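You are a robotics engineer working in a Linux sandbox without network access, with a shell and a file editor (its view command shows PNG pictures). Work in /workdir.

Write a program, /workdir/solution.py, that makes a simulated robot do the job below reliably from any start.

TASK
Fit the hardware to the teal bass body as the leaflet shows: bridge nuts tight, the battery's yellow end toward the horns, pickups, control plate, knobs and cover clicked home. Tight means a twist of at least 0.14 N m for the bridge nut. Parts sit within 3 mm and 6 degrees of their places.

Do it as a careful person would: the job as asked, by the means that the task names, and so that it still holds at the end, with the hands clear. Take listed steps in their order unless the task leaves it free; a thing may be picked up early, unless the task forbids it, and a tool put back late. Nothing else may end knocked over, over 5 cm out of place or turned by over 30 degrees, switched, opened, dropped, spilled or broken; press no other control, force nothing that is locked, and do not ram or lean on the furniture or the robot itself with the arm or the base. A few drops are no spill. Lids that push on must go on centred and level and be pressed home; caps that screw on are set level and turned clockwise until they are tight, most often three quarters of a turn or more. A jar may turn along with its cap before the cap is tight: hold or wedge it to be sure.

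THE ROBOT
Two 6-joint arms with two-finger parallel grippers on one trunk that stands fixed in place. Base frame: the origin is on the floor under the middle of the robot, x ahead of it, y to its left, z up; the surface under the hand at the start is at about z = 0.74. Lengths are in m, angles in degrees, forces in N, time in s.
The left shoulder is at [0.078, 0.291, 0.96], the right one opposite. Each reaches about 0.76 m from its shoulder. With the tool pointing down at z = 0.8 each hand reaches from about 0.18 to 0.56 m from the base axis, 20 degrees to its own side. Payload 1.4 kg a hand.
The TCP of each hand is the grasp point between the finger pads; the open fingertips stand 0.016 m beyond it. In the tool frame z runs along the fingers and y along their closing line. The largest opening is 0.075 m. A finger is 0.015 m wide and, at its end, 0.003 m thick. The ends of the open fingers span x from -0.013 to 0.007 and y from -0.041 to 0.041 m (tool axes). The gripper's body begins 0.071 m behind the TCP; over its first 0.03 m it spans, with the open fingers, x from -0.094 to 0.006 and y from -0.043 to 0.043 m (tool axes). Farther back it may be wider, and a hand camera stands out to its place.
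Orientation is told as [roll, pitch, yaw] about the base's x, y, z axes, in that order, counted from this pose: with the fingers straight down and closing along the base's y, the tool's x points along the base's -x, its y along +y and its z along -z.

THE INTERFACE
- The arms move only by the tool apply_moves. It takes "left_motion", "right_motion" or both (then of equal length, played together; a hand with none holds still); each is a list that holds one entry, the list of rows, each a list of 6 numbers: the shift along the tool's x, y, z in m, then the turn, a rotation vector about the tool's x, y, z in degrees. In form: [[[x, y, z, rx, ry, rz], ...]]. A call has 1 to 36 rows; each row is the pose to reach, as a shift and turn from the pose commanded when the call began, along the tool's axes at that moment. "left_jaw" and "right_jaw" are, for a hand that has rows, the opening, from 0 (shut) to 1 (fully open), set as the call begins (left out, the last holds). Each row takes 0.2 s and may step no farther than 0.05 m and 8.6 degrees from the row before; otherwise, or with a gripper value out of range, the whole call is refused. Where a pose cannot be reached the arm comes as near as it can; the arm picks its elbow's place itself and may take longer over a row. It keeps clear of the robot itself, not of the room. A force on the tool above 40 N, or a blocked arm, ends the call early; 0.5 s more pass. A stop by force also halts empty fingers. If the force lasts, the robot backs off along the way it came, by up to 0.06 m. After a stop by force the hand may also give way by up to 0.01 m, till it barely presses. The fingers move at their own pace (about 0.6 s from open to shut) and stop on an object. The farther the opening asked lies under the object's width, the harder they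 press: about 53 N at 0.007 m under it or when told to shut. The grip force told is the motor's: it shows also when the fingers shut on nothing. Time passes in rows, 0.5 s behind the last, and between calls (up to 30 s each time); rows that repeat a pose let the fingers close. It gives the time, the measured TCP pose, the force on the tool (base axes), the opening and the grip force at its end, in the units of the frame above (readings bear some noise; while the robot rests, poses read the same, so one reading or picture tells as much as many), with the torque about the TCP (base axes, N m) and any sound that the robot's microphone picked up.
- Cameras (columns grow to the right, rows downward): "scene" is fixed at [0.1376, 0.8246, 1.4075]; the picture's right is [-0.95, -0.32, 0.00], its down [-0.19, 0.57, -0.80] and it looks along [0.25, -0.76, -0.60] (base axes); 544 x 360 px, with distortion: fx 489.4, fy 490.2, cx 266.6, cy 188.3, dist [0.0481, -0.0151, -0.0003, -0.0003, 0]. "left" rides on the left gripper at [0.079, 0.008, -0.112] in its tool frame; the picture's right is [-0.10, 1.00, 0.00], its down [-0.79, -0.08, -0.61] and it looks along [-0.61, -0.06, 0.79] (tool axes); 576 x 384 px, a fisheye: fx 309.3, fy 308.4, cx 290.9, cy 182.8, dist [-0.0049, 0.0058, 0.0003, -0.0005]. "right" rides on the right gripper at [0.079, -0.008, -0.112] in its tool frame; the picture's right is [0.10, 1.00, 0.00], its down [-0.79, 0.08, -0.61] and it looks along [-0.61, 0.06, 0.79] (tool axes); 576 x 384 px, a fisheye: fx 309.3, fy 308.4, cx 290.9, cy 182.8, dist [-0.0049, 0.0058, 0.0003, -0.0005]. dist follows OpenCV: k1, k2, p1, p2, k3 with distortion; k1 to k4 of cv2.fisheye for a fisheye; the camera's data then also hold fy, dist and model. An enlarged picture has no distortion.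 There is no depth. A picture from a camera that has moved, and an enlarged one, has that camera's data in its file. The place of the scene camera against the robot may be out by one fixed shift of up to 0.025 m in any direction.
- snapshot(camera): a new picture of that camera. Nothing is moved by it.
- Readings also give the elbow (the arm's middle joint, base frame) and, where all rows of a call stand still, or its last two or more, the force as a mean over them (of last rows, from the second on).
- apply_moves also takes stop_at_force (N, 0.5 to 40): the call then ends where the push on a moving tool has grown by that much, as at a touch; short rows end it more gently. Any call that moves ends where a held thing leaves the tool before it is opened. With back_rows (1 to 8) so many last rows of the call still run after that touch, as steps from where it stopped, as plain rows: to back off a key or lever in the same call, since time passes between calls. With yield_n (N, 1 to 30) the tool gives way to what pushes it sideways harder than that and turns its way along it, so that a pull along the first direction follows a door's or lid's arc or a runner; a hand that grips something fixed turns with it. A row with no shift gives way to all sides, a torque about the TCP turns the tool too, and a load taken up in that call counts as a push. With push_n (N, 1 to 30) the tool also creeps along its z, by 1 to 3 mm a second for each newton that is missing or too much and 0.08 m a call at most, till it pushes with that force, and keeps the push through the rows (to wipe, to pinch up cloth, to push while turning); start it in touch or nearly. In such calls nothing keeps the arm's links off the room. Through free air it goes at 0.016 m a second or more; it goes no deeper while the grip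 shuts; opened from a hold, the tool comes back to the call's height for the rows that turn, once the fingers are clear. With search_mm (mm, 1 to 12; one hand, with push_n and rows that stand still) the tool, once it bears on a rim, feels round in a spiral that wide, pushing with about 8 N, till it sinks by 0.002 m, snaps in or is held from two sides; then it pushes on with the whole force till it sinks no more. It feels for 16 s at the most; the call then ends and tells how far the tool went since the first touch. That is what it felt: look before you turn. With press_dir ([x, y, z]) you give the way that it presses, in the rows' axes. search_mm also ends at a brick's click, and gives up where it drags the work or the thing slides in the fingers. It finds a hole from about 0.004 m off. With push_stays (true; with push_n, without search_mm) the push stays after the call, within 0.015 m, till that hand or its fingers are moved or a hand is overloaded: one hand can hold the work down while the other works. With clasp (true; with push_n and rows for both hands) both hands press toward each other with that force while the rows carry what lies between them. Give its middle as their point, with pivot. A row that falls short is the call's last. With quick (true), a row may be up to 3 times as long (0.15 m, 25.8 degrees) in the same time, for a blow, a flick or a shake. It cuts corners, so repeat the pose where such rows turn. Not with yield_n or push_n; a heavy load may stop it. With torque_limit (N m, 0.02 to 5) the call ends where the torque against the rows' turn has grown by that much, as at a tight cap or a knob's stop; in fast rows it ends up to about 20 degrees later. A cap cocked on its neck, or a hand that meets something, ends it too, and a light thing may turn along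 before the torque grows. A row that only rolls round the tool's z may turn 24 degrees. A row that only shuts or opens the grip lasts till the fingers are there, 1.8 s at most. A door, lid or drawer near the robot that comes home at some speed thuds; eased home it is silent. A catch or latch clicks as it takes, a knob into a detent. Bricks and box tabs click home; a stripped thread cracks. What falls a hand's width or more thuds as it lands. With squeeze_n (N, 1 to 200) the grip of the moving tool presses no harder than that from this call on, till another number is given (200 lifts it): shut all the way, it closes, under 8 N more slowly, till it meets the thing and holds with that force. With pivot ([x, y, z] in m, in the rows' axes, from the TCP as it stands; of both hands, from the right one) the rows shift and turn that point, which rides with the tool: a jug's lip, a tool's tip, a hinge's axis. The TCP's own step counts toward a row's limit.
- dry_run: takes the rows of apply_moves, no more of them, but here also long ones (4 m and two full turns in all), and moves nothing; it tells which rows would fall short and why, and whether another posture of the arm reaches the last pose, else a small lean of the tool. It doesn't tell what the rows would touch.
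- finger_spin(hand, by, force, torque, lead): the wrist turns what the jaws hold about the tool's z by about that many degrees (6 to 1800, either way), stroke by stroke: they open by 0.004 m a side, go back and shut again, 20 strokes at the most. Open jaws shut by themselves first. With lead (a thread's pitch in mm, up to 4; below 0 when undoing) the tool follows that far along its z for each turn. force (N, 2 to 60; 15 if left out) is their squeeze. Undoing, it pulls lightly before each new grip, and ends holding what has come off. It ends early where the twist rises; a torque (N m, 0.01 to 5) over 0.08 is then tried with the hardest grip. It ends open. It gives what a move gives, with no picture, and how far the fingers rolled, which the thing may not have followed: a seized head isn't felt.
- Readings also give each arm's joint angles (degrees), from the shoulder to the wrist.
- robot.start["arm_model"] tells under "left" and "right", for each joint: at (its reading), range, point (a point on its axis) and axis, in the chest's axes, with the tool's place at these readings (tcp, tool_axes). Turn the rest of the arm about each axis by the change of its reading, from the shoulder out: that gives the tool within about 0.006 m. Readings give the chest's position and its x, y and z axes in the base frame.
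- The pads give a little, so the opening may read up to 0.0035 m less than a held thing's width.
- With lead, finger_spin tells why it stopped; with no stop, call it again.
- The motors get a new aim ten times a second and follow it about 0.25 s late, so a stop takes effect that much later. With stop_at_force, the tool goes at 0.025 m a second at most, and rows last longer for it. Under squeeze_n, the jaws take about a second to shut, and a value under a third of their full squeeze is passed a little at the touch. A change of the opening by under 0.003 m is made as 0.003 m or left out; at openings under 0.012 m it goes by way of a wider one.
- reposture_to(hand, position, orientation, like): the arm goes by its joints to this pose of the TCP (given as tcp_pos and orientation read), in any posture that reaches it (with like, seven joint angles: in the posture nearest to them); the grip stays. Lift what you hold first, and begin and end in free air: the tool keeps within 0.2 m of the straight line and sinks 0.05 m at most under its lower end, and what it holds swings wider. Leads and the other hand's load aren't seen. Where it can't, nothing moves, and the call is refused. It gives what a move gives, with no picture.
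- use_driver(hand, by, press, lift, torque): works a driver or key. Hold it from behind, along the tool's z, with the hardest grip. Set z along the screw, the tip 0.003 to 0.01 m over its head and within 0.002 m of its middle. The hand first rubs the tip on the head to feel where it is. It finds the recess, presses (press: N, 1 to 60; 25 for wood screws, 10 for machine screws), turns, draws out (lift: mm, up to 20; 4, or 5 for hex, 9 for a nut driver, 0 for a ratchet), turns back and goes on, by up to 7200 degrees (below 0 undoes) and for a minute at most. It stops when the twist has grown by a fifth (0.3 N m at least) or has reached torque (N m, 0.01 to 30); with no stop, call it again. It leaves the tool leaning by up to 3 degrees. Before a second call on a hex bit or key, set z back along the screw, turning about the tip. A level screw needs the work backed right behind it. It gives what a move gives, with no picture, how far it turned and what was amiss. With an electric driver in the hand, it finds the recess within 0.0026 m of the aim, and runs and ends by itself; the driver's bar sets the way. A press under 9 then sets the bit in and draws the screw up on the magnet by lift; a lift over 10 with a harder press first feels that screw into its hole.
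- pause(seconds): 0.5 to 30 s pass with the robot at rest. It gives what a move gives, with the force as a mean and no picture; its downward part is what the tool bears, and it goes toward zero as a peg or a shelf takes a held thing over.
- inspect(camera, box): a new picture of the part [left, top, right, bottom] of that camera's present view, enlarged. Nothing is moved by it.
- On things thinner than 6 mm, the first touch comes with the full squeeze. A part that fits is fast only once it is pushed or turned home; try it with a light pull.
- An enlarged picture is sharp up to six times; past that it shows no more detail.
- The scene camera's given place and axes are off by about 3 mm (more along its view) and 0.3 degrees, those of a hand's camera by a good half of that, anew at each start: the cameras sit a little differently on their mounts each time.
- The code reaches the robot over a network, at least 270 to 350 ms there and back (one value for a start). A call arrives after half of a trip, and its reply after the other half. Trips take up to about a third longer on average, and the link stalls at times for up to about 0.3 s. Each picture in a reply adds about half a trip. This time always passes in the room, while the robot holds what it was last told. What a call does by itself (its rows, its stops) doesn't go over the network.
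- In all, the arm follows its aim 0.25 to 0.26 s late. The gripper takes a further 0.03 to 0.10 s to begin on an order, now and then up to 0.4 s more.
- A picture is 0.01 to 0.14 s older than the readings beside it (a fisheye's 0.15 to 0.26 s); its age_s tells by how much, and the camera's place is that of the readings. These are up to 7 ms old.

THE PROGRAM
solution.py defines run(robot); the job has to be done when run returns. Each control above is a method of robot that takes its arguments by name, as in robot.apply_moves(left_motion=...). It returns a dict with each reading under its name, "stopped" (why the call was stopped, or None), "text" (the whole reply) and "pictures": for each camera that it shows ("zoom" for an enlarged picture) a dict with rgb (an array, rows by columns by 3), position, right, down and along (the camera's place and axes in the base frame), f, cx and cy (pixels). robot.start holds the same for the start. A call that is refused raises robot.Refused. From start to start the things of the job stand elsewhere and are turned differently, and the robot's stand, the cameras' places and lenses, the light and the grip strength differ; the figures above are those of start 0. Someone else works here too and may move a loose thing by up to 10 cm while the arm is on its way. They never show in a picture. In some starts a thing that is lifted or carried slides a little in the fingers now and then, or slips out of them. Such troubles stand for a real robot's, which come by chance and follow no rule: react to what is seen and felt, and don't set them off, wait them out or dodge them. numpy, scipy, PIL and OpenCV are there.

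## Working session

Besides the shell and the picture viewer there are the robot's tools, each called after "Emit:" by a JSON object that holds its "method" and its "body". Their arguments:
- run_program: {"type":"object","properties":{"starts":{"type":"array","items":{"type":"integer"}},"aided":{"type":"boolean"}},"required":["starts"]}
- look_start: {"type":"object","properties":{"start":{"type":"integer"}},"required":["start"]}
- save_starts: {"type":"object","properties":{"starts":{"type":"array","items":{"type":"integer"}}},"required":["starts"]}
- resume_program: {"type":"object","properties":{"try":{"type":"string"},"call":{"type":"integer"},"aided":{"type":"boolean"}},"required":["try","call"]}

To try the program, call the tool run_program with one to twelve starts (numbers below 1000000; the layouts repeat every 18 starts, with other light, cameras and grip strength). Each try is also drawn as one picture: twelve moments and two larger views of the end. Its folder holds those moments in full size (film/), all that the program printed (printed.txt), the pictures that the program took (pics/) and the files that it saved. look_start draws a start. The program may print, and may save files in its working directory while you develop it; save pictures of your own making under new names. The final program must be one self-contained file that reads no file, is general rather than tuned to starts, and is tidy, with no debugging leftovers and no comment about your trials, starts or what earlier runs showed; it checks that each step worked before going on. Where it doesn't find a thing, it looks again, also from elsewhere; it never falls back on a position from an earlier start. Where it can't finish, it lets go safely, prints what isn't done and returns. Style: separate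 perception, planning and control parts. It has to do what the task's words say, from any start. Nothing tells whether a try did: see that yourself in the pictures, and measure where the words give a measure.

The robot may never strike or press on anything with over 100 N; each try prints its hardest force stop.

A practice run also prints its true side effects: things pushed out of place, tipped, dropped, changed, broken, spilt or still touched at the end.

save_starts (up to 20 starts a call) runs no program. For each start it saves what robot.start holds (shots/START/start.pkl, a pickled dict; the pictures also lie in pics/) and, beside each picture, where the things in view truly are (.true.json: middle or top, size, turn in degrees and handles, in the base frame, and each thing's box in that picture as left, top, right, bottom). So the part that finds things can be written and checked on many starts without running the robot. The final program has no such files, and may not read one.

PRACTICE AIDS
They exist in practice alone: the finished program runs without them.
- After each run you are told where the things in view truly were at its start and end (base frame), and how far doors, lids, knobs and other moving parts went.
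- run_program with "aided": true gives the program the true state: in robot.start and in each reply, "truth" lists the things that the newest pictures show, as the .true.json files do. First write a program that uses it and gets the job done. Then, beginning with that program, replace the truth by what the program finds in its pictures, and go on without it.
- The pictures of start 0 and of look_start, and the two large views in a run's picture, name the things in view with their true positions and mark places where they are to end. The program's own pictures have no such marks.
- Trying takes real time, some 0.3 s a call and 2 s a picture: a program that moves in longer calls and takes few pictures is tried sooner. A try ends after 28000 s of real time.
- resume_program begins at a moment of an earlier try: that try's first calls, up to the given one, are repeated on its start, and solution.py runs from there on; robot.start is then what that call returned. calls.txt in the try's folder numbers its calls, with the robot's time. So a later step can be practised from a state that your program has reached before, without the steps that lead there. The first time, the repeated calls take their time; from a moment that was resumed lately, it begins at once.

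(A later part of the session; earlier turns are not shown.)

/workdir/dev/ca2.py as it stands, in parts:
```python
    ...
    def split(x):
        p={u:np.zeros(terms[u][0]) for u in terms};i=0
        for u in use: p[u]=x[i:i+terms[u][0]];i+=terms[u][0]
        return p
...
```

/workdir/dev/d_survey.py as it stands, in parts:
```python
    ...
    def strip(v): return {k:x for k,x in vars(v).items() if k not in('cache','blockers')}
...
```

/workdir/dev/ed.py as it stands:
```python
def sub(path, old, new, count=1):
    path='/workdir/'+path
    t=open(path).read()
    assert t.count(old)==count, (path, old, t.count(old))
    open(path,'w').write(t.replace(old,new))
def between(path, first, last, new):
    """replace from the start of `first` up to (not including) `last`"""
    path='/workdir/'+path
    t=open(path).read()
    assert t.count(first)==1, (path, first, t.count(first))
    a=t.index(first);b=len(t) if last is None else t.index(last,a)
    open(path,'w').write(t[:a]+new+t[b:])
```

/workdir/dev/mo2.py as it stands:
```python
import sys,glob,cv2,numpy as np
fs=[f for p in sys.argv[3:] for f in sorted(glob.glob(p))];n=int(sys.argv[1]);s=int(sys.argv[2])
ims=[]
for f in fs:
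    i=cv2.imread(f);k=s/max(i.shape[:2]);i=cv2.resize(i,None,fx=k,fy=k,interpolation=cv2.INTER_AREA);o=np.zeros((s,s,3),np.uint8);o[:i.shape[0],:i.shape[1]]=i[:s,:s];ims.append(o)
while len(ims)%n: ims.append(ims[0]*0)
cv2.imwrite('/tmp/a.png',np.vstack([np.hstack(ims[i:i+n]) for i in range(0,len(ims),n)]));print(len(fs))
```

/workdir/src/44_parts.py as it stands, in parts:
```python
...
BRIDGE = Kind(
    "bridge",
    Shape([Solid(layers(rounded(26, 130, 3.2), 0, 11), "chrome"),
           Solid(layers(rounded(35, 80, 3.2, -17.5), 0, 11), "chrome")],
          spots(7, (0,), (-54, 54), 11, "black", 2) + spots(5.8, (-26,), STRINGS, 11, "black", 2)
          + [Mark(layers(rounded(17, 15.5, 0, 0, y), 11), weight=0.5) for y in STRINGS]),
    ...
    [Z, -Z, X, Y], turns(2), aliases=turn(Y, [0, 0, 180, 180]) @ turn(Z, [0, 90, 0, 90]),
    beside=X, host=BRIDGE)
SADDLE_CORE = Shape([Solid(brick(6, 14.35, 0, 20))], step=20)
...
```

```bash
cd /workdir && grep -n -B12 -A22 "TROUBLE" runs/052_start135/log.txt | cut -c1-170; echo ======; awk '/== battery 0/,0' runs/052_start137/log.txt | cut -c1-150
```

```text
244-CHECKPOINT battery call 1074 t 2304.3
245-== battery cover 0
246-  study [1081|1777] battery cover (604 -365 759) T1 s1.00 n 2 sup 0.75 col 1.00 sure 9.0
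247-  plan [1081|1779] right  c3.8 r1.5 w32 o42 -23>-23 
248-  sight (1.3 2.7 0.0) 1.0 deg sup 0.83
249-  held (0.2 -0.4 0.7 0.1 0.3 0.0) 0.80 w30.7
250-   aim off (-2.8 -0.9 10.7 -0.6 -0.5 -0.1) z 832.4 held (0.1 1.1 0.3 0.2 0.5 0.2) 0.69 seat (0.3 1.2 0.1) 0.59 0.58
251-   aim off (-2.9 0.5 2.1 -0.3 0.0 0.4) z 824.3 held (0.0 0.2 -0.0 0.2 -0.0 -0.2) 0.60 seat (1.6 -0.1 0.7) 0.59 0.72
252-   gauge bias (2.3 -0.3 -4.2) z 819.9
253-   aim off (0.8 -3.2 8.5 1.0 -0.3 0.1) z 827.8 held (0.1 0.1 -0.1 -0.1 -0.9 -0.3) 0.61 seat (1.6 -0.4 0.6) 0.60 0.73
254-   gauge bias (2.2 -0.3 -3.9) z 820.0
255-   hooked 2.1
256:  TROUBLE [1113|1834] a pose is out of reach
257-Trying again: a pose is out of reach.
258-== battery cover 0
259-  measure [1121|1844] 1.3 col 0.80 [([0.492, 0.05, 0.799], 0)]
260-   bear 10 (-0.3 0.0 -1.2) 0.4 deg F (-2 2 10)
261-   ! [1131|1856]  ['heard: snap']
262-   bear 18 (-1.6 -0.1 -3.8) 0.7 deg F (1 -1 20)
263-  measure [1135|1863] 0.3 col 0.79 [([0.491, 0.05, 0.798], 0)]
264-CHECKPOINT battery cover call 1136 t 2437.9
265-== saddle 0
266-  measure [1138|1867] -1.0 col 0.61 [([0.368, 0.111, 0.806], 0)]
267-== saddle 1
268-  measure [1140|1871] -2.3 col 0.78 [([0.386, 0.111, 0.806], 0)]
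269-== saddle 2
270-  measure [1142|1874] -0.5 col 0.64 [([0.406, 0.11, 0.806], 0)]
271-== saddle 3
272-  measure [1144|1877] -1.3 col 0.67 [([0.425, 0.111, 0.806], 0)]
273-All hardware is fitted.
======
== battery 0
  study [1137|2057] battery (701 -332 765) T0 s1.00 n 2 sup 0.65 col 1.00 sure 9.0
  plan [1137|2066] right ROUGH c3.1 r3.1 w50 o66 -47>-47 rest (469 -347 752)
  sight (0.6 2.2 1.0) 0.9 deg sup 0.63
  study [1163|2098] battery (468 -348 765) T0 s1.00 n 2 sup 0.67 col 1.00 sure 9.0
  plan [1163|2099] right  c10.4 r3.7 w48 o59 -38>-37 
  sight (2.0 0.1 0.4) 0.8 deg sup 0.74
  held (0.2 0.6 -0.4 0.1 -0.4 0.0) 0.79 w47.3
   aim off (-0.7 4.8 12.0 -0.4 -0.1 1.1) z 844.5 held (0.2 0.2 0.2 -0.1 -0.5 -0.1) 0.71 seat (0.2 -0.1 0.4) 0.61 0.71
   aim off (-0.9 -1.2 5.7 -0.9 1.3 -2.1) z 838.1 held (-0.3 0.6 -0.3 1.5 1.1 0.7) 0.72 seat (0.1 0.5 0.6) 0.62 0.65
   aim off (6.3 0.2 0.4 0.2 -1.0 0.0) z 831.2 held (0.5 -0.1 0.4 0.1 -0.8 0.2) 0.72 seat (-1.2 1.1 -1.2) 0.64 0.64
   gauge bias (-0.3 0.0 0.7) z 831.2
   aim off (-0.2 -0.6 -13.8 0.0 2.6 -0.2) z 817.9 held (-0.5 -0.1 -0.3 -0.0 2.0 0.3) 0.61 seat (-1.5 2.0 -0.8) 0.55 0.45
  measure [1197|2143] 0.1 col 0.71 [([0.591, 0.0, 0.785], 0)]
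CHECKPOINT battery call 1198 t 2559.1
== battery cover 0
  study [1208|2165] battery cover (700 -441 759) T1 s1.00 n 3 sup 0.70 col 1.00 sure 9.0
  plan [1208|2170] right  c17.2 r2.2 w32 o42 -44>-45 rest (397 181 752)
  sight (-0.1 -2.2 0.9) 1.6 deg sup 0.86
  held (0.1 0.7 -0.7 0.3 -0.0 -0.0) 0.79 w30.5
  held (-0.5 -0.6 -0.5 -0.1 -0.2 -0.2) 0.81 w30.5
  plan [1227|2195] left  c10.9 r2.0 w63 o74 -37>-37 
  sight (-0.2 -2.2 0.3) 0.3 deg sup 0.86
  held (0.3 -0.7 -0.9 -0.1 -3.0 0.3) 0.62 w61.8
   body moved (1.0 2.4 2.7) 0.57
   aim off (-1.8 -3.8 12.2 -0.1 0.9 -0.2) z 836.2 held (0.4 0.4 0.9 -0.2 1.3 -0.2) 0.50 seat (0.5 -0.2 2.6) 0.57 0.51
   aim off (0.5 -0.5 5.5 -0.1 0.9 -0.3) z 828.8 held (-0.8 -0.0 -0.8 0.2 1.1 0.1) 0.59 seat (0.7 0.3 3.1) 0.58 0.50
   gauge bias (2.5 0.2 -4.3) z 820.7
   aim off (5.0 -4.7 8.4 -0.5 -0.8 -0.2) z 830.4 held (0.5 0.3 0.7 0.1 0.0 0.1) 0.46 seat (0.5 -0.3 3.0) 0.57 0.54
   gauge bias (0.0 0.0 0.0) z 824.8
   aim off (7.7 0.7 7.5 -0.1 -0.5 0.1) z 831.3 held (-0.2 -0.3 -0.2 0.1 -0.0 0.2) 0.46 seat (0.3 -1.0 3.1) 0.57 0.57
   gauge bias (2.5 0.2 -4.3) z 820.9
   aim off (5.4 -4.8 6.7 -1.1 -1.4 0.1) z 828.2 held (-0.1 -0.0 -0.1 0.1 0.0 -0.2) 0.51 seat (-0.2 -1.5 3.0) 0.58 0.53
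  TROUBLE [1268|2282] the battery cover does not come down on the rim of its seat
  held (1.4 -0.3 -1.1 -0.1 0.5 0.1) 0.65 w61.8
Trying again: the battery cover does not come down on the rim of its seat.
== battery cover 0
  study [1292|2312] battery cover (402 173 759) T1 s1.00 n 2 sup 0.76 col 1.00 sure 9.0
  plan [1292|2312] left  c15.4 r2.0 w63 o74 -36>-38 
  sight (1.9 -0.8 -0.1) 1.8 deg sup 0.84
  held (2.1 0.3 -1.9 0.1 -3.5 -0.2) 0.66 w61.8
   aim off (0.2 0.7 11.6 0.1 1.9 -0.6) z 834.5 held (0.1 -0.3 0.8 0.0 2.5 0.5) 0.43 seat (0.5 -0.1 2.3) 0.56 0.55
   aim off (2.4 1.2 10.5 -0.5 0.2 0.2) z 832.6 held (-0.5 -0.0 -0.5 0.3 0.4 -0.3) 0.47 seat (0.4 -0.2 2.4) 0.56 0.55
   gauge bias (0.9 0.1 -1.6) z 821.0
   aim off (6.6 -8.4 12.9 -0.8 -0.8 0.1) z 834.3 held (-0.2 -0.5 -0.1 0.1 0.1 -0.1) 0.66 seat (1.3 0.6 2.7) 0.59 0.63
   gauge bias (1.5 0.1 -2.6) z 820.7
   aim off (3.6 -1.1 8.0 -0.4 -1.1 -0.4) z 830.1 held (0.5 0.2 0.7 -0.2 -0.5 0.3) 0.60 seat (1.3 0.9 3.1) 0.57 0.56
   gauge bias (3.9 0.4 -6.9) z 820.0
   aim off (9.9 -8.8 23.1 -1.1 -1.1 -0.2) z 842.2 held (-0.2 0.1 -0.2 0.2 0.5 -0.1) 0.67 seat (1.9 0.8 2.2) 0.63 0.67
   gauge bias (1.5 0.1 -2.6) z 824.8
   body moved (1.7 1.2 2.8) 0.62
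   aim off (0.1 4.4 2.2 0.5 -0.8 -1.7) z 824.6 held (0.3 -0.4 0.4 -0.2 0.0 0.7) 0.51 seat (0.4 -0.4 3.1) 0.62 0.70
   aim off (2.4 0.5 0.9 -0.2 -1.2 -0.2) z 820.7 held (0.1 0.2 0.1 0.2 -0.7 -0.2) 0.53 seat (-1.4 -1.4 0.4) 0.65 0.73
   gauge bias (0.3 0.0 -0.6) z 820.7
   aim off (-0.2 -0.5 0.0 -0.2 0.5 -0.3) z 820.6 held (-0.3 0.2 -0.2 0.1 0.7 0.1) 0.47 seat (0.2 -0.4 0.4) 0.63 0.65
   gauge bias (0.3 0.0 -0.6) z 820.6
   aim off (1.2 -3.0 0.5 -0.9 -0.0 -0.1) z 820.8 held (-0.3 0.4 -0.2 0.3 0.4 -0.7) 0.47 seat (0.2 -0.3 0.5) 0.63 0.67
   gauge bias (-0.3 -0.0 0.5) z 820.8
   aim off (0.1 -0.4 -7.7 0.1 -6.8 -0.4) z 814.9 held (3.4 -0.4 0.5 -0.2 -6.7 0.2) 0.67 seat (-0.5 -0.4 0.9) 0.63 0.67
   hooked 0.3
   bear 10 (-1.4 -1.6 -2.3) 0.6 deg F (-0 0 9)
   ! [1369|2466] stopped in row 11 (left hand): the arm was blocked; the commanded pose ['heard: snap']
   bear 18 (0.6 -1.1 0.3) 0.5 deg F (-3 3 1)
  measure [1375|2472] -0.2 col 0.78 [([0.591, 0.0, 0.798], 0)]
CHECKPOINT battery cover call 1376 t 2955.3
== saddle 0
  measure [1378|2476] -0.2 col 0.62 [([0.467, 0.06, 0.806], 0)]
== saddle 1
  measure [1380|2479] -0.6 col 0.69 [([0.485, 0.061, 0.806], 0)]
== saddle 2
  measure [1382|2481] -0.8 col 0.96 [([0.505, 0.061, 0.806], 0)]
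== saddle 3
  measure [1384|2483] -2.1 col 0.64 [([0.524, 0.061, 0.806], 0)]
All hardware is fitted.
```

```bash
cd /workdir && for s in 132 133 134 136; do echo "--- $s"; awk '/== battery cover 0/,/CHECKPOINT battery cover/' runs/052_start$s/log.txt | grep -E "plan|aim|gauge|hooked|bear|measure" | cut -c1-140; done; grep -n "def hooked" -A45 src/64_grasps.py
```

```text
--- 132
  plan [1114|1958] right  c1.6 r1.4 w32 o42 -8>-7 
   aim off (-3.5 3.0 13.6 1.1 -0.0 0.5) z 835.5 held (0.2 -0.1 0.6 -0.0 -0.6 -0.0) 0.70 seat (0.9 -0.5 -0.1) 0.67 0.65
   aim off (0.7 -0.5 5.4 -0.1 -0.1 0.1) z 827.5 held (0.1 0.2 0.1 0.0 -0.0 -0.1) 0.64 seat (0.9 -0.1 -0.1) 0.70 0.75
   gauge bias (1.5 -0.1 -2.6) z 819.9
   hooked 1.6
   bear 10 (-0.2 -0.1 1.1) 0.2 deg F (1 2 11)
   bear 18 (-0.7 -0.5 0.1) 0.3 deg F (-1 -1 19)
  measure [1146|2006] -0.2 col 0.87 [([0.237, -0.015, 0.798], 0)]
--- 133
  plan [1187|2036] right  c2.6 r1.8 w32 o42 1>-15 
   aim off (0.2 -3.9 10.1 -1.0 -0.5 -0.1) z 834.9 held (0.3 -0.4 1.2 0.2 0.7 -0.0) 0.67 seat (0.0 0.1 1.0) 0.68 0.76
   aim off (-2.5 -1.1 4.3 -0.2 0.2 0.2) z 829.3 held (0.1 0.2 -0.2 0.2 -0.1 -0.1) 0.65 seat (0.6 -0.5 1.4) 0.66 0.76
   gauge bias (2.4 -0.3 -4.4) z 821.4
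   hooked 1.2
   bear 10 (-0.7 -0.0 -0.5) 0.4 deg F (-3 -2 10)
   bear 18 (-1.3 -0.6 -3.0) 0.5 deg F (-0 -1 18)
  measure [1220|2097] -0.6 col 0.84 [([0.441, 0.05, 0.798], 0)]
--- 134
  plan [1305|2268] right  c4.7 r3.0 w32 o42 -6>-23 
   aim off (0.0 -3.1 11.5 0.4 -0.1 0.1) z 832.7 held (0.0 -1.3 -0.2 0.2 -0.8 -0.5) 0.63 seat (-0.0 0.2 0.9) 0.60 0.75
   aim off (0.2 1.8 6.0 0.2 -0.4 0.2) z 827.5 held (0.2 -0.2 0.4 0.1 -0.0 -0.0) 0.62 seat (0.9 -1.4 0.7) 0.59 0.75
   gauge bias (1.5 -0.1 -2.7) z 820.0
   hooked 1.1
   bear 10 (-0.5 -0.6 -0.1) 0.3 deg F (-0 0 11)
   bear 18 (-2.4 -0.6 -2.4) 0.4 deg F (-3 -1 18)
  measure [1339|2316] -0.2 col 0.86 [([0.491, -0.05, 0.798], 0)]
--- 136
  plan [1127|1700] right  c5.6 r2.1 w63 o74 -23>-23 
   aim off (3.5 -0.4 17.5 -0.5 -1.0 0.2) z 840.5 held (-0.3 -1.1 -0.4 0.3 0.3 0.0) 0.62 seat (0.7 0.4 1.3) 0.53 0.58
   aim off (1.2 2.0 7.6 0.1 -0.1 -0.4) z 830.8 held (-0.0 -0.3 -0.1 0.2 -0.0 0.2) 0.69 seat (0.6 -0.3 1.5) 0.51 0.55
   gauge bias (1.5 -0.1 -2.7) z 821.2
   hooked 1.5
   bear 10 (-1.1 0.7 -0.3) 0.3 deg F (-1 -1 9)
   bear 18 (-2.8 -0.2 -3.7) 0.8 deg F (0 2 17)
  measure [1160|1754] -0.7 col 0.78 [([0.491, 0.05, 0.798], 0)]
355:def hooked(seat, corner, aside, height, tipped=1):
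356-    """The cover over its box with a corner tipped down, so far outside and so high (mm)."""
357-    x, y = corner
358-    inner = MM * np.array([28.6 * x, 13 * y, 0])
359-    return (seat @ shift(inner + MM * np.array([aside * x, aside * y, height]))
360-            @ turn([-8 * y, 5 * x, 0], tipped) @ shift(-inner))
361-
362-
363-def hooking_corners(terrain, arm, seat, grip, opening):
364-    """The corners by which the held cover can be hooked on, the easiest first."""
365-    corners = np.array(list(product((1, -1), repeat=2)))
366-    costs = stance_costs(terrain, arm, np.array([hooked(seat, corner, 5, 12) for corner in corners])
367-                         @ inverse(grip), opening)
368-    return corners[np.argsort(costs)[:np.isfinite(costs).sum()]]
369-
370-
371-def fingertips_at(points):
372-    """Poses of the tool that set the closed fingers down on one of the points, and on which."""
373-    leans = (turns(24)[:, None] @ turn(Y, np.arange(-60, 46, 7.5)) @ DOWN).reshape(-1, 4, 4)
374-    corner = shift(0.007 * np.sign(leans[:, 2, 0].round(2)), 0, -TIP)
375-    tools = shift(points)[:, None] @ leans @ corner
376-    return tools.reshape(-1, 4, 4), np.repeat(points, len(leans), 0)
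377-
378-
379-@dataclass
380-class Drag:
381-    """Press on a point of a part with the tool at this pose, and slide both by the move."""
382-    risk: float
383-    hand: str
384-    pick: np.ndarray
385-    point: np.ndarray
386-    move: np.ndarray
387-    opening: float = 0.024
388-
389-
390-def plan_drag(terrain, arms, part):
391-    """The best drag of a part over even ground to where it can be taken."""
392-    kind, best = part.kind, None
393-    tops = part.centre + 0.004 * np.array([0 * X, X, -X, Y, -Y])
394-    tops[:, 2] = Terrain.flat(0).plus([(kind.shape, part.pose)]).height(tops)
395-    tools, tops = fingertips_at(tops[tops[:, 2] > part.centre[2]])
396-    stances = {hand: stance_costs(terrain, arm, shift(0, 0, MM) @ tools, Drag.opening)
397-               + np.linalg.norm((tops - part.centre)[:, :2], axis=1) / 0.004
398-               for hand, arm in arms.items()}
399-    skin, floor = apply(part.pose, kind.shape.skin), part.hull[:, 2].min()
400-    sunk = np.maximum(terrain.height(skin) - skin[:, 2], 0)
```

```bash
cd /workdir && cat > dev/s12.py <<'E'
import re,glob,sys
# per insertion: tool-z drop below the felt rim for each hop
for run in sorted(sum((glob.glob('/workdir/runs/%s_*'%a) for a in sys.argv[1:]),[])):
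    out=[];kind=None;rim=None;cur=None
    for l in open(run+'/log.txt'):
        if l.startswith('== '): kind=l[3:].strip()[:-2];rim=None;cur=None
        m=re.match(r'\s+gauge bias \((.*?)\) z (\S+)',l)
        if m and kind in('bridge nut','saddle','knob','battery'):
            rim=float(m[2])
            if cur is None: cur=[kind[-4:],'b%s'%m[1].split()[2]];out.append(cur)
            else: cur.append('|b%s'%m[1].split()[2])
        m=re.match(r'\s+aim off \((.*?)\) z (\S+)',l)
        if m and rim and cur: cur.append('%.1f/%.1f'%(rim-float(m[2]),-float(m[1].split()[2])))
    print(run[-8:]);[print('   ',' '.join(c)) for c in out]
E
python3 dev/s12.py 052
```

```text
start132
     nut b-1.0 3.8/3.8
     nut b3.6 3.9/3.2
    ddle b-2.2 5.3/5.4
    ddle b-0.4 4.0/4.3
    ddle b-1.4 0.6/0.4 6.8/6.9
    ddle b0.2 6.9/7.1
    knob b-0.0 8.5/8.6
    knob b-0.1 10.5/11.2
    knob b-1.0 -0.3/-1.5 10.1/9.7
    tery b-1.4 11.0/11.2
start133
     nut b-1.2 0.0/-0.1 3.8/3.7
     nut b-1.7 4.2/4.6
    ddle b-1.9 5.2/5.7
    ddle b-2.3 5.9/6.2
    ddle b-2.1 0.1/0.2 0.5/0.3 5.0/4.9
    ddle b-1.3 6.3/6.4
    knob b-3.2 10.1/11.6
    knob b0.2 2.9/3.5 3.5/3.7 7.7/8.8
    knob b0.1 5.0/5.7 -0.4/-2.9 7.8/12.0
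    tery b-1.6 9.7/9.7
start134
     nut b-0.8 3.9/3.9
     nut b0.7 4.3/3.9
    ddle b-2.2 -0.2/0.2 5.4/5.6
    ddle b2.4 -0.3/0.5 5.8/6.7
    ddle b-1.2 6.6/6.7
    ddle b-0.9 0.2/0.1 6.9/7.3
    knob b-3.2 0.3/-1.4 10.5/8.3
    knob b-1.7 10.4/10.2
    knob b-2.1 10.4/13.1
    tery b-2.4 -0.2/0.1 14.4/14.3
start135
     nut b-4.2 3.9/4.2
     nut b0.1 4.3/5.7
    ddle b-1.5 6.5/6.6
    ddle b-0.7 6.8/6.9
    ddle b-0.6 0.9/0.8 6.8/6.7
    ddle b-0.7 0.7/0.5 6.8/6.4
    knob b0.3 7.9/8.6
    knob b-0.1 10.2/11.2
    knob b-2.1 10.0/11.0
    tery b0.3 15.5/16.0
start136
     nut b-0.3 4.0/4.0
     nut b-2.8 4.2/3.9
    ddle b-4.9 4.6/4.1
    ddle b-3.9 4.6/4.7
    ddle b-2.5 0.2/0.1 4.7/4.9
    ddle b-0.9 6.3/6.8
    knob b-2.8 9.7/10.9
    knob b-0.5 10.6/8.4
    knob b1.9 6.7/7.3
    tery b-1.9 11.1/11.1
start137
     nut b1.3 4.0/4.0
     nut b-1.5 3.9/3.8
    ddle b-1.8 0.0/0.4 4.9/4.9
    ddle b-0.4 0.2/0.6 6.7/7.2
    ddle b-1.2 0.0/0.4 2.6/3.3 -0.4/-0.0 2.9/3.2 2.4/2.9 -0.4/-0.1 |b-1.1 3.1/3.3 2.1/2.6 1.8/1.9 0.4/0.4 2.8/3.1 -0.2/0.1 |b-1.2 0.9/0.4 3.5/2.9
    ddle b0.7 0.1/0.4 0.2/-0.0 0.3/0.2 7.2/7.3
    knob b0.5 0.1/-0.5 10.4/9.4
    knob b1.8 8.5/10.5
    knob b1.5 9.2/10.4
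    tery b0.7 13.3/13.8
```

```bash
cd /workdir && awk '/== saddle 2/,/CHECKPOINT saddle/' runs/052_start137/log.txt | head -34 | cut -c1-150; ls runs/052_start137/o_*_aim.png | wc -l; ls runs/052_start137/ | grep '^o_' | awk -F_ '{printf "%s_%s ",$2,$3}' | sed 's/.png//g' | cut -c800-2200
```

```text
== saddle 2
  study [683|1364] saddle (571 152 762) T0 s1.00 n 2 sup 0.61 col 0.96 sure 1.8
  plan [683|1364] left  c2.1 r1.6 w16 o27 -15>-15 
  sight (-2.3 0.7 -0.4) 2.1 deg sup 0.43
  held (-3.6 -0.0 -1.8 -0.1 0.5 0.2) 0.82 w15.1
   aim off (-4.5 0.6 19.5 0.4 1.7 0.3) z 846.3 held (0.3 -0.0 1.1 -0.1 0.1 0.1) 0.79 seat (0.3 -0.8 1.9) 0.72 0.90
   aim off (0.1 -0.5 7.4 -0.2 -0.9 -0.1) z 833.0 held (-0.1 0.0 -0.6 0.1 -0.7 -0.1) 0.66 seat (0.6 -0.3 1.6) 0.74 0.90
   aim off (2.0 3.3 -1.0 -0.3 -1.8 -0.3) z 823.7 held (0.3 -0.0 0.6 -0.1 -1.1 0.1) 0.82 seat (0.5 1.0 0.1) 0.67 0.90
   gauge bias (0.7 0.1 -1.2) z 823.7
   aim off (0.6 1.7 -0.4 -0.0 -0.0 0.1) z 823.7 held (-0.0 -0.0 -0.0 -0.0 0.1 0.0) 0.80 seat (-0.4 -0.8 0.4) 0.69 0.90
   aim off (0.4 -0.2 -3.3 -0.2 0.7 -0.1) z 821.1 held (-0.1 -0.0 -0.2 -0.1 0.8 0.2) 0.78 seat (-0.3 -0.6 0.8) 0.70 0.90
   aim off (0.5 -1.6 0.0 -0.3 -0.8 0.2) z 824.1 held (0.0 -0.0 0.0 -0.0 -0.3 0.1) 0.80 seat (0.1 0.1 0.5) 0.71 0.90
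   aim off (0.2 -0.0 -3.2 0.2 0.2 -0.1) z 820.8 held (-0.0 -0.0 0.0 -0.1 0.3 0.1) 0.78 seat (0.0 -0.3 0.5) 0.69 0.90
   aim off (0.3 -0.2 -2.9 -0.0 0.3 -0.4) z 821.3 held (-0.0 -0.0 0.0 -0.1 0.2 0.1) 0.79 seat (-0.2 -0.4 0.6) 0.69 0.90
   aim off (0.4 2.5 0.1 -0.3 -1.1 0.1) z 824.1 held (0.1 0.0 -0.1 0.2 -0.9 -0.2) 0.82 seat (0.9 1.6 0.6) 0.68 0.90
   gauge bias (0.7 0.0 -1.1) z 824.1
   aim off (0.3 0.2 -3.3 -0.1 0.6 0.2) z 821.0 held (-0.1 -0.0 0.0 -0.0 0.5 0.0) 0.80 seat (0.4 0.4 0.5) 0.71 0.91
   aim off (0.2 0.6 -2.6 0.2 0.4 0.3) z 822.0 held (-0.0 -0.0 0.1 -0.1 0.3 0.1) 0.78 seat (0.7 0.4 0.8) 0.69 0.90
   aim off (0.2 0.1 -1.9 -0.2 -0.4 0.0) z 822.3 held (-0.1 0.0 -0.3 0.0 -0.1 -0.0) 0.80 seat (-0.0 -0.3 0.8) 0.70 0.90
   aim off (0.8 -2.1 -0.4 -0.1 0.1 0.2) z 823.7 held (-0.0 -0.0 -0.2 -0.0 -0.1 0.1) 0.79 seat (0.7 0.9 0.8) 0.68 0.90
   aim off (0.5 0.5 -3.1 0.0 0.0 -0.5) z 821.3 held (0.2 -0.0 0.6 -0.1 -0.1 0.1) 0.80 seat (0.8 1.6 0.6) 0.67 0.90
   aim off (-0.0 6.8 -0.1 -0.4 1.3 0.4) z 824.3 held (-0.2 0.0 0.0 0.1 1.6 -0.2) 0.81 seat (0.3 0.3 0.5) 0.68 0.90
   gauge bias (0.7 0.1 -1.2) z 824.3
   aim off (1.3 -0.4 -0.4 0.1 -1.6 -0.0) z 823.4 held (0.2 0.0 0.0 0.0 -1.4 -0.0) 0.77 seat (0.5 0.5 0.3) 0.67 0.90
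   aim off (-0.1 0.5 -2.9 -0.3 0.4 -0.2) z 820.8 held (-0.2 0.0 -0.5 0.1 0.7 -0.1) 0.78 seat (0.3 0.7 0.5) 0.68 0.90
  measure [811|1535] 0.2 col 0.88 [([0.505, 0.061, 0.806], 0)]
CHECKPOINT saddle call 812 t 1832.0
== saddle 2
  measure [888|1637] -0.5 col 0.86 [([0.504, 0.061, 0.806], 0)]
== saddle 3
  measure [890|1640] -2.9 col 0.86 [([0.524, 0.061, 0.806], 0)]
== control plate 0
  study [901|1679] control plate (599 -408 767) T78 s1.00 n 3 sup 0.62 col 1.00 sure 9.0
  plan [901|1685] right  c17.2 r1.8 w22 o33 -8>-7 rest (422 -372 763)
86
m 097_aim 098_aim 099_aim 100_aim 101_meas 102_study 103_sight 104_held 105_aim 106_aim 107_aim 108_aim 109_aim 110_aim 111_aim 112_meas 113_meas 114_meas 115_meas 116_meas 117_study 118_sight 119_held 120_held 121_sight 122_held 123_held 124_sight 125_held 126_aim 127_aim 128_aim 129_meas 130_study 131_sight 132_held 133_aim 134_aim 135_aim 136_aim 137_aim 138_meas 139_study 140_sight 141_held 142_aim 143_aim 144_aim 145_aim 146_meas 147_study 148_sight 149_held 150_held 151_sight 152_held 153_aim 154_aim 155_aim 156_aim 157_meas 158_study 159_sight 160_study 161_sight 162_held 163_aim 164_aim 165_aim 166_aim 167_meas 168_study 169_sight 170_held 171_held 172_sight 173_held 174_aim 175_aim 176_aim 177_aim 178_aim 179_trouble 180_held 181_study 182_sight 183_held 184_aim 185_aim 186_aim 187_aim 188_aim 189_aim 190_aim 191_aim 192_aim 193_aim 194_meas 195_meas 196_meas 197_meas 198_meas 
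```

```bash
cd /workdir/runs/052_start137 && python3 ../../dev/mo2.py 3 500 o_088_aim.png o_091_aim.png o_100_aim.png o_174_aim.png o_176_aim.png o_189_aim.png
```

```text
6
```

View /tmp/a.png

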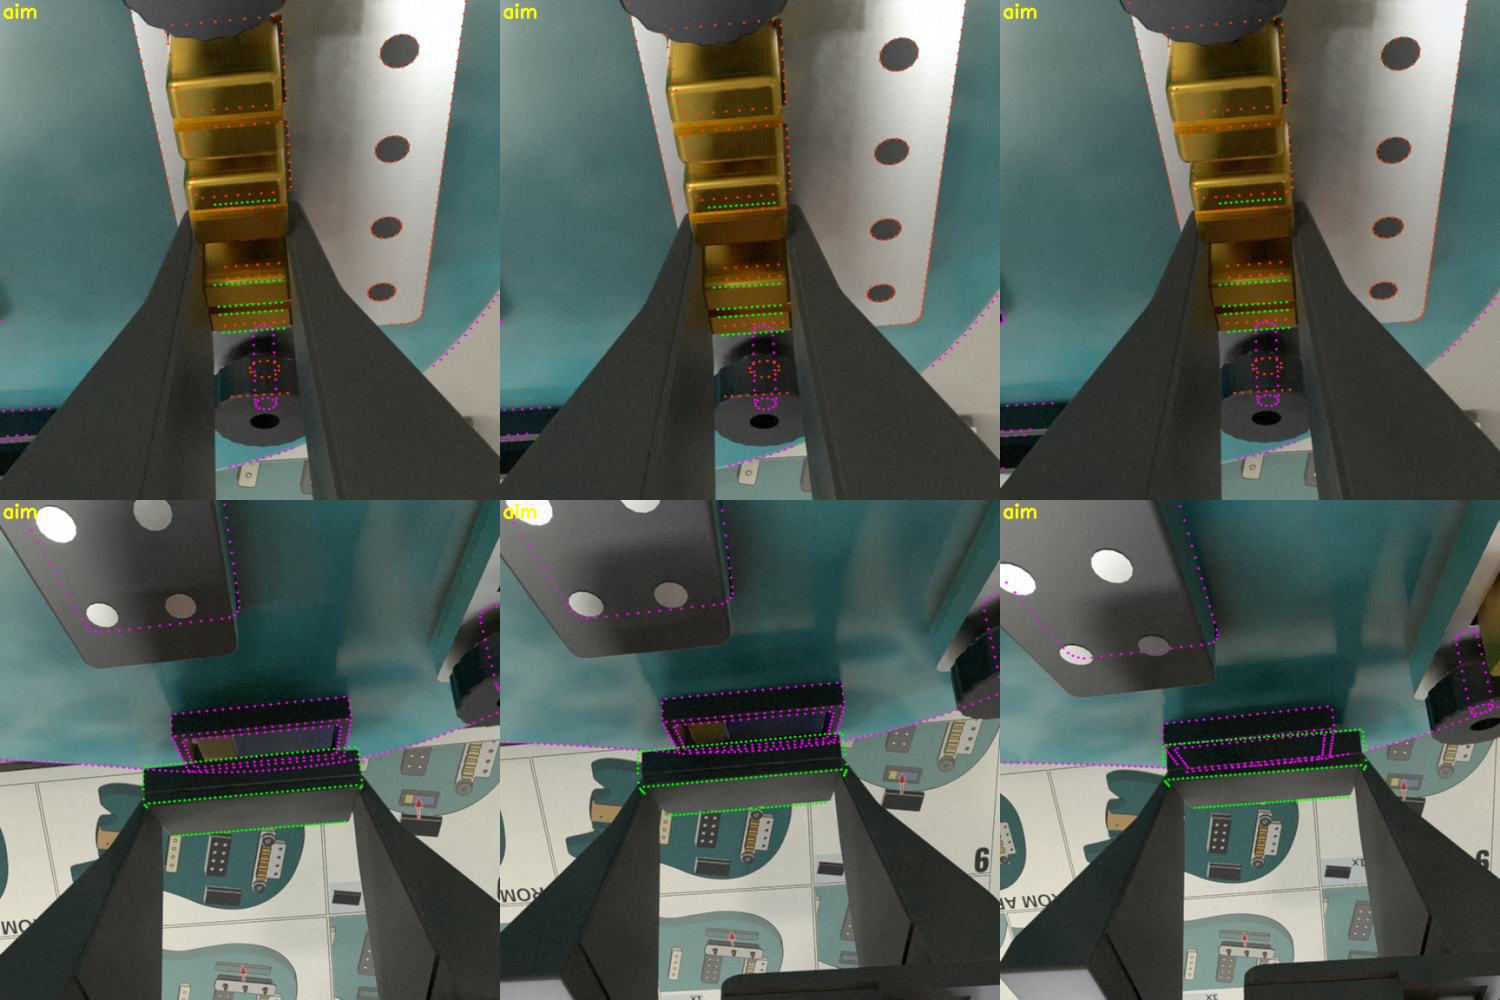

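```bash
cd /workdir/dev && cat > /tmp/e.py <<'E'
from ed import *
sub('src/44_parts.py','''    beside=X, host=BRIDGE)''','''    caught=2.4, beside=X, host=BRIDGE)''')
E
PYTHONPATH=. python3 /tmp/e.py && cd .. && python3 dev/build.py d_base.py d_log.py d_run.py && python3 -m py_compile solution.py; df -h /workdir | tail -1
```

```text
/dev/vda        252G   27G   55G  33% /
```

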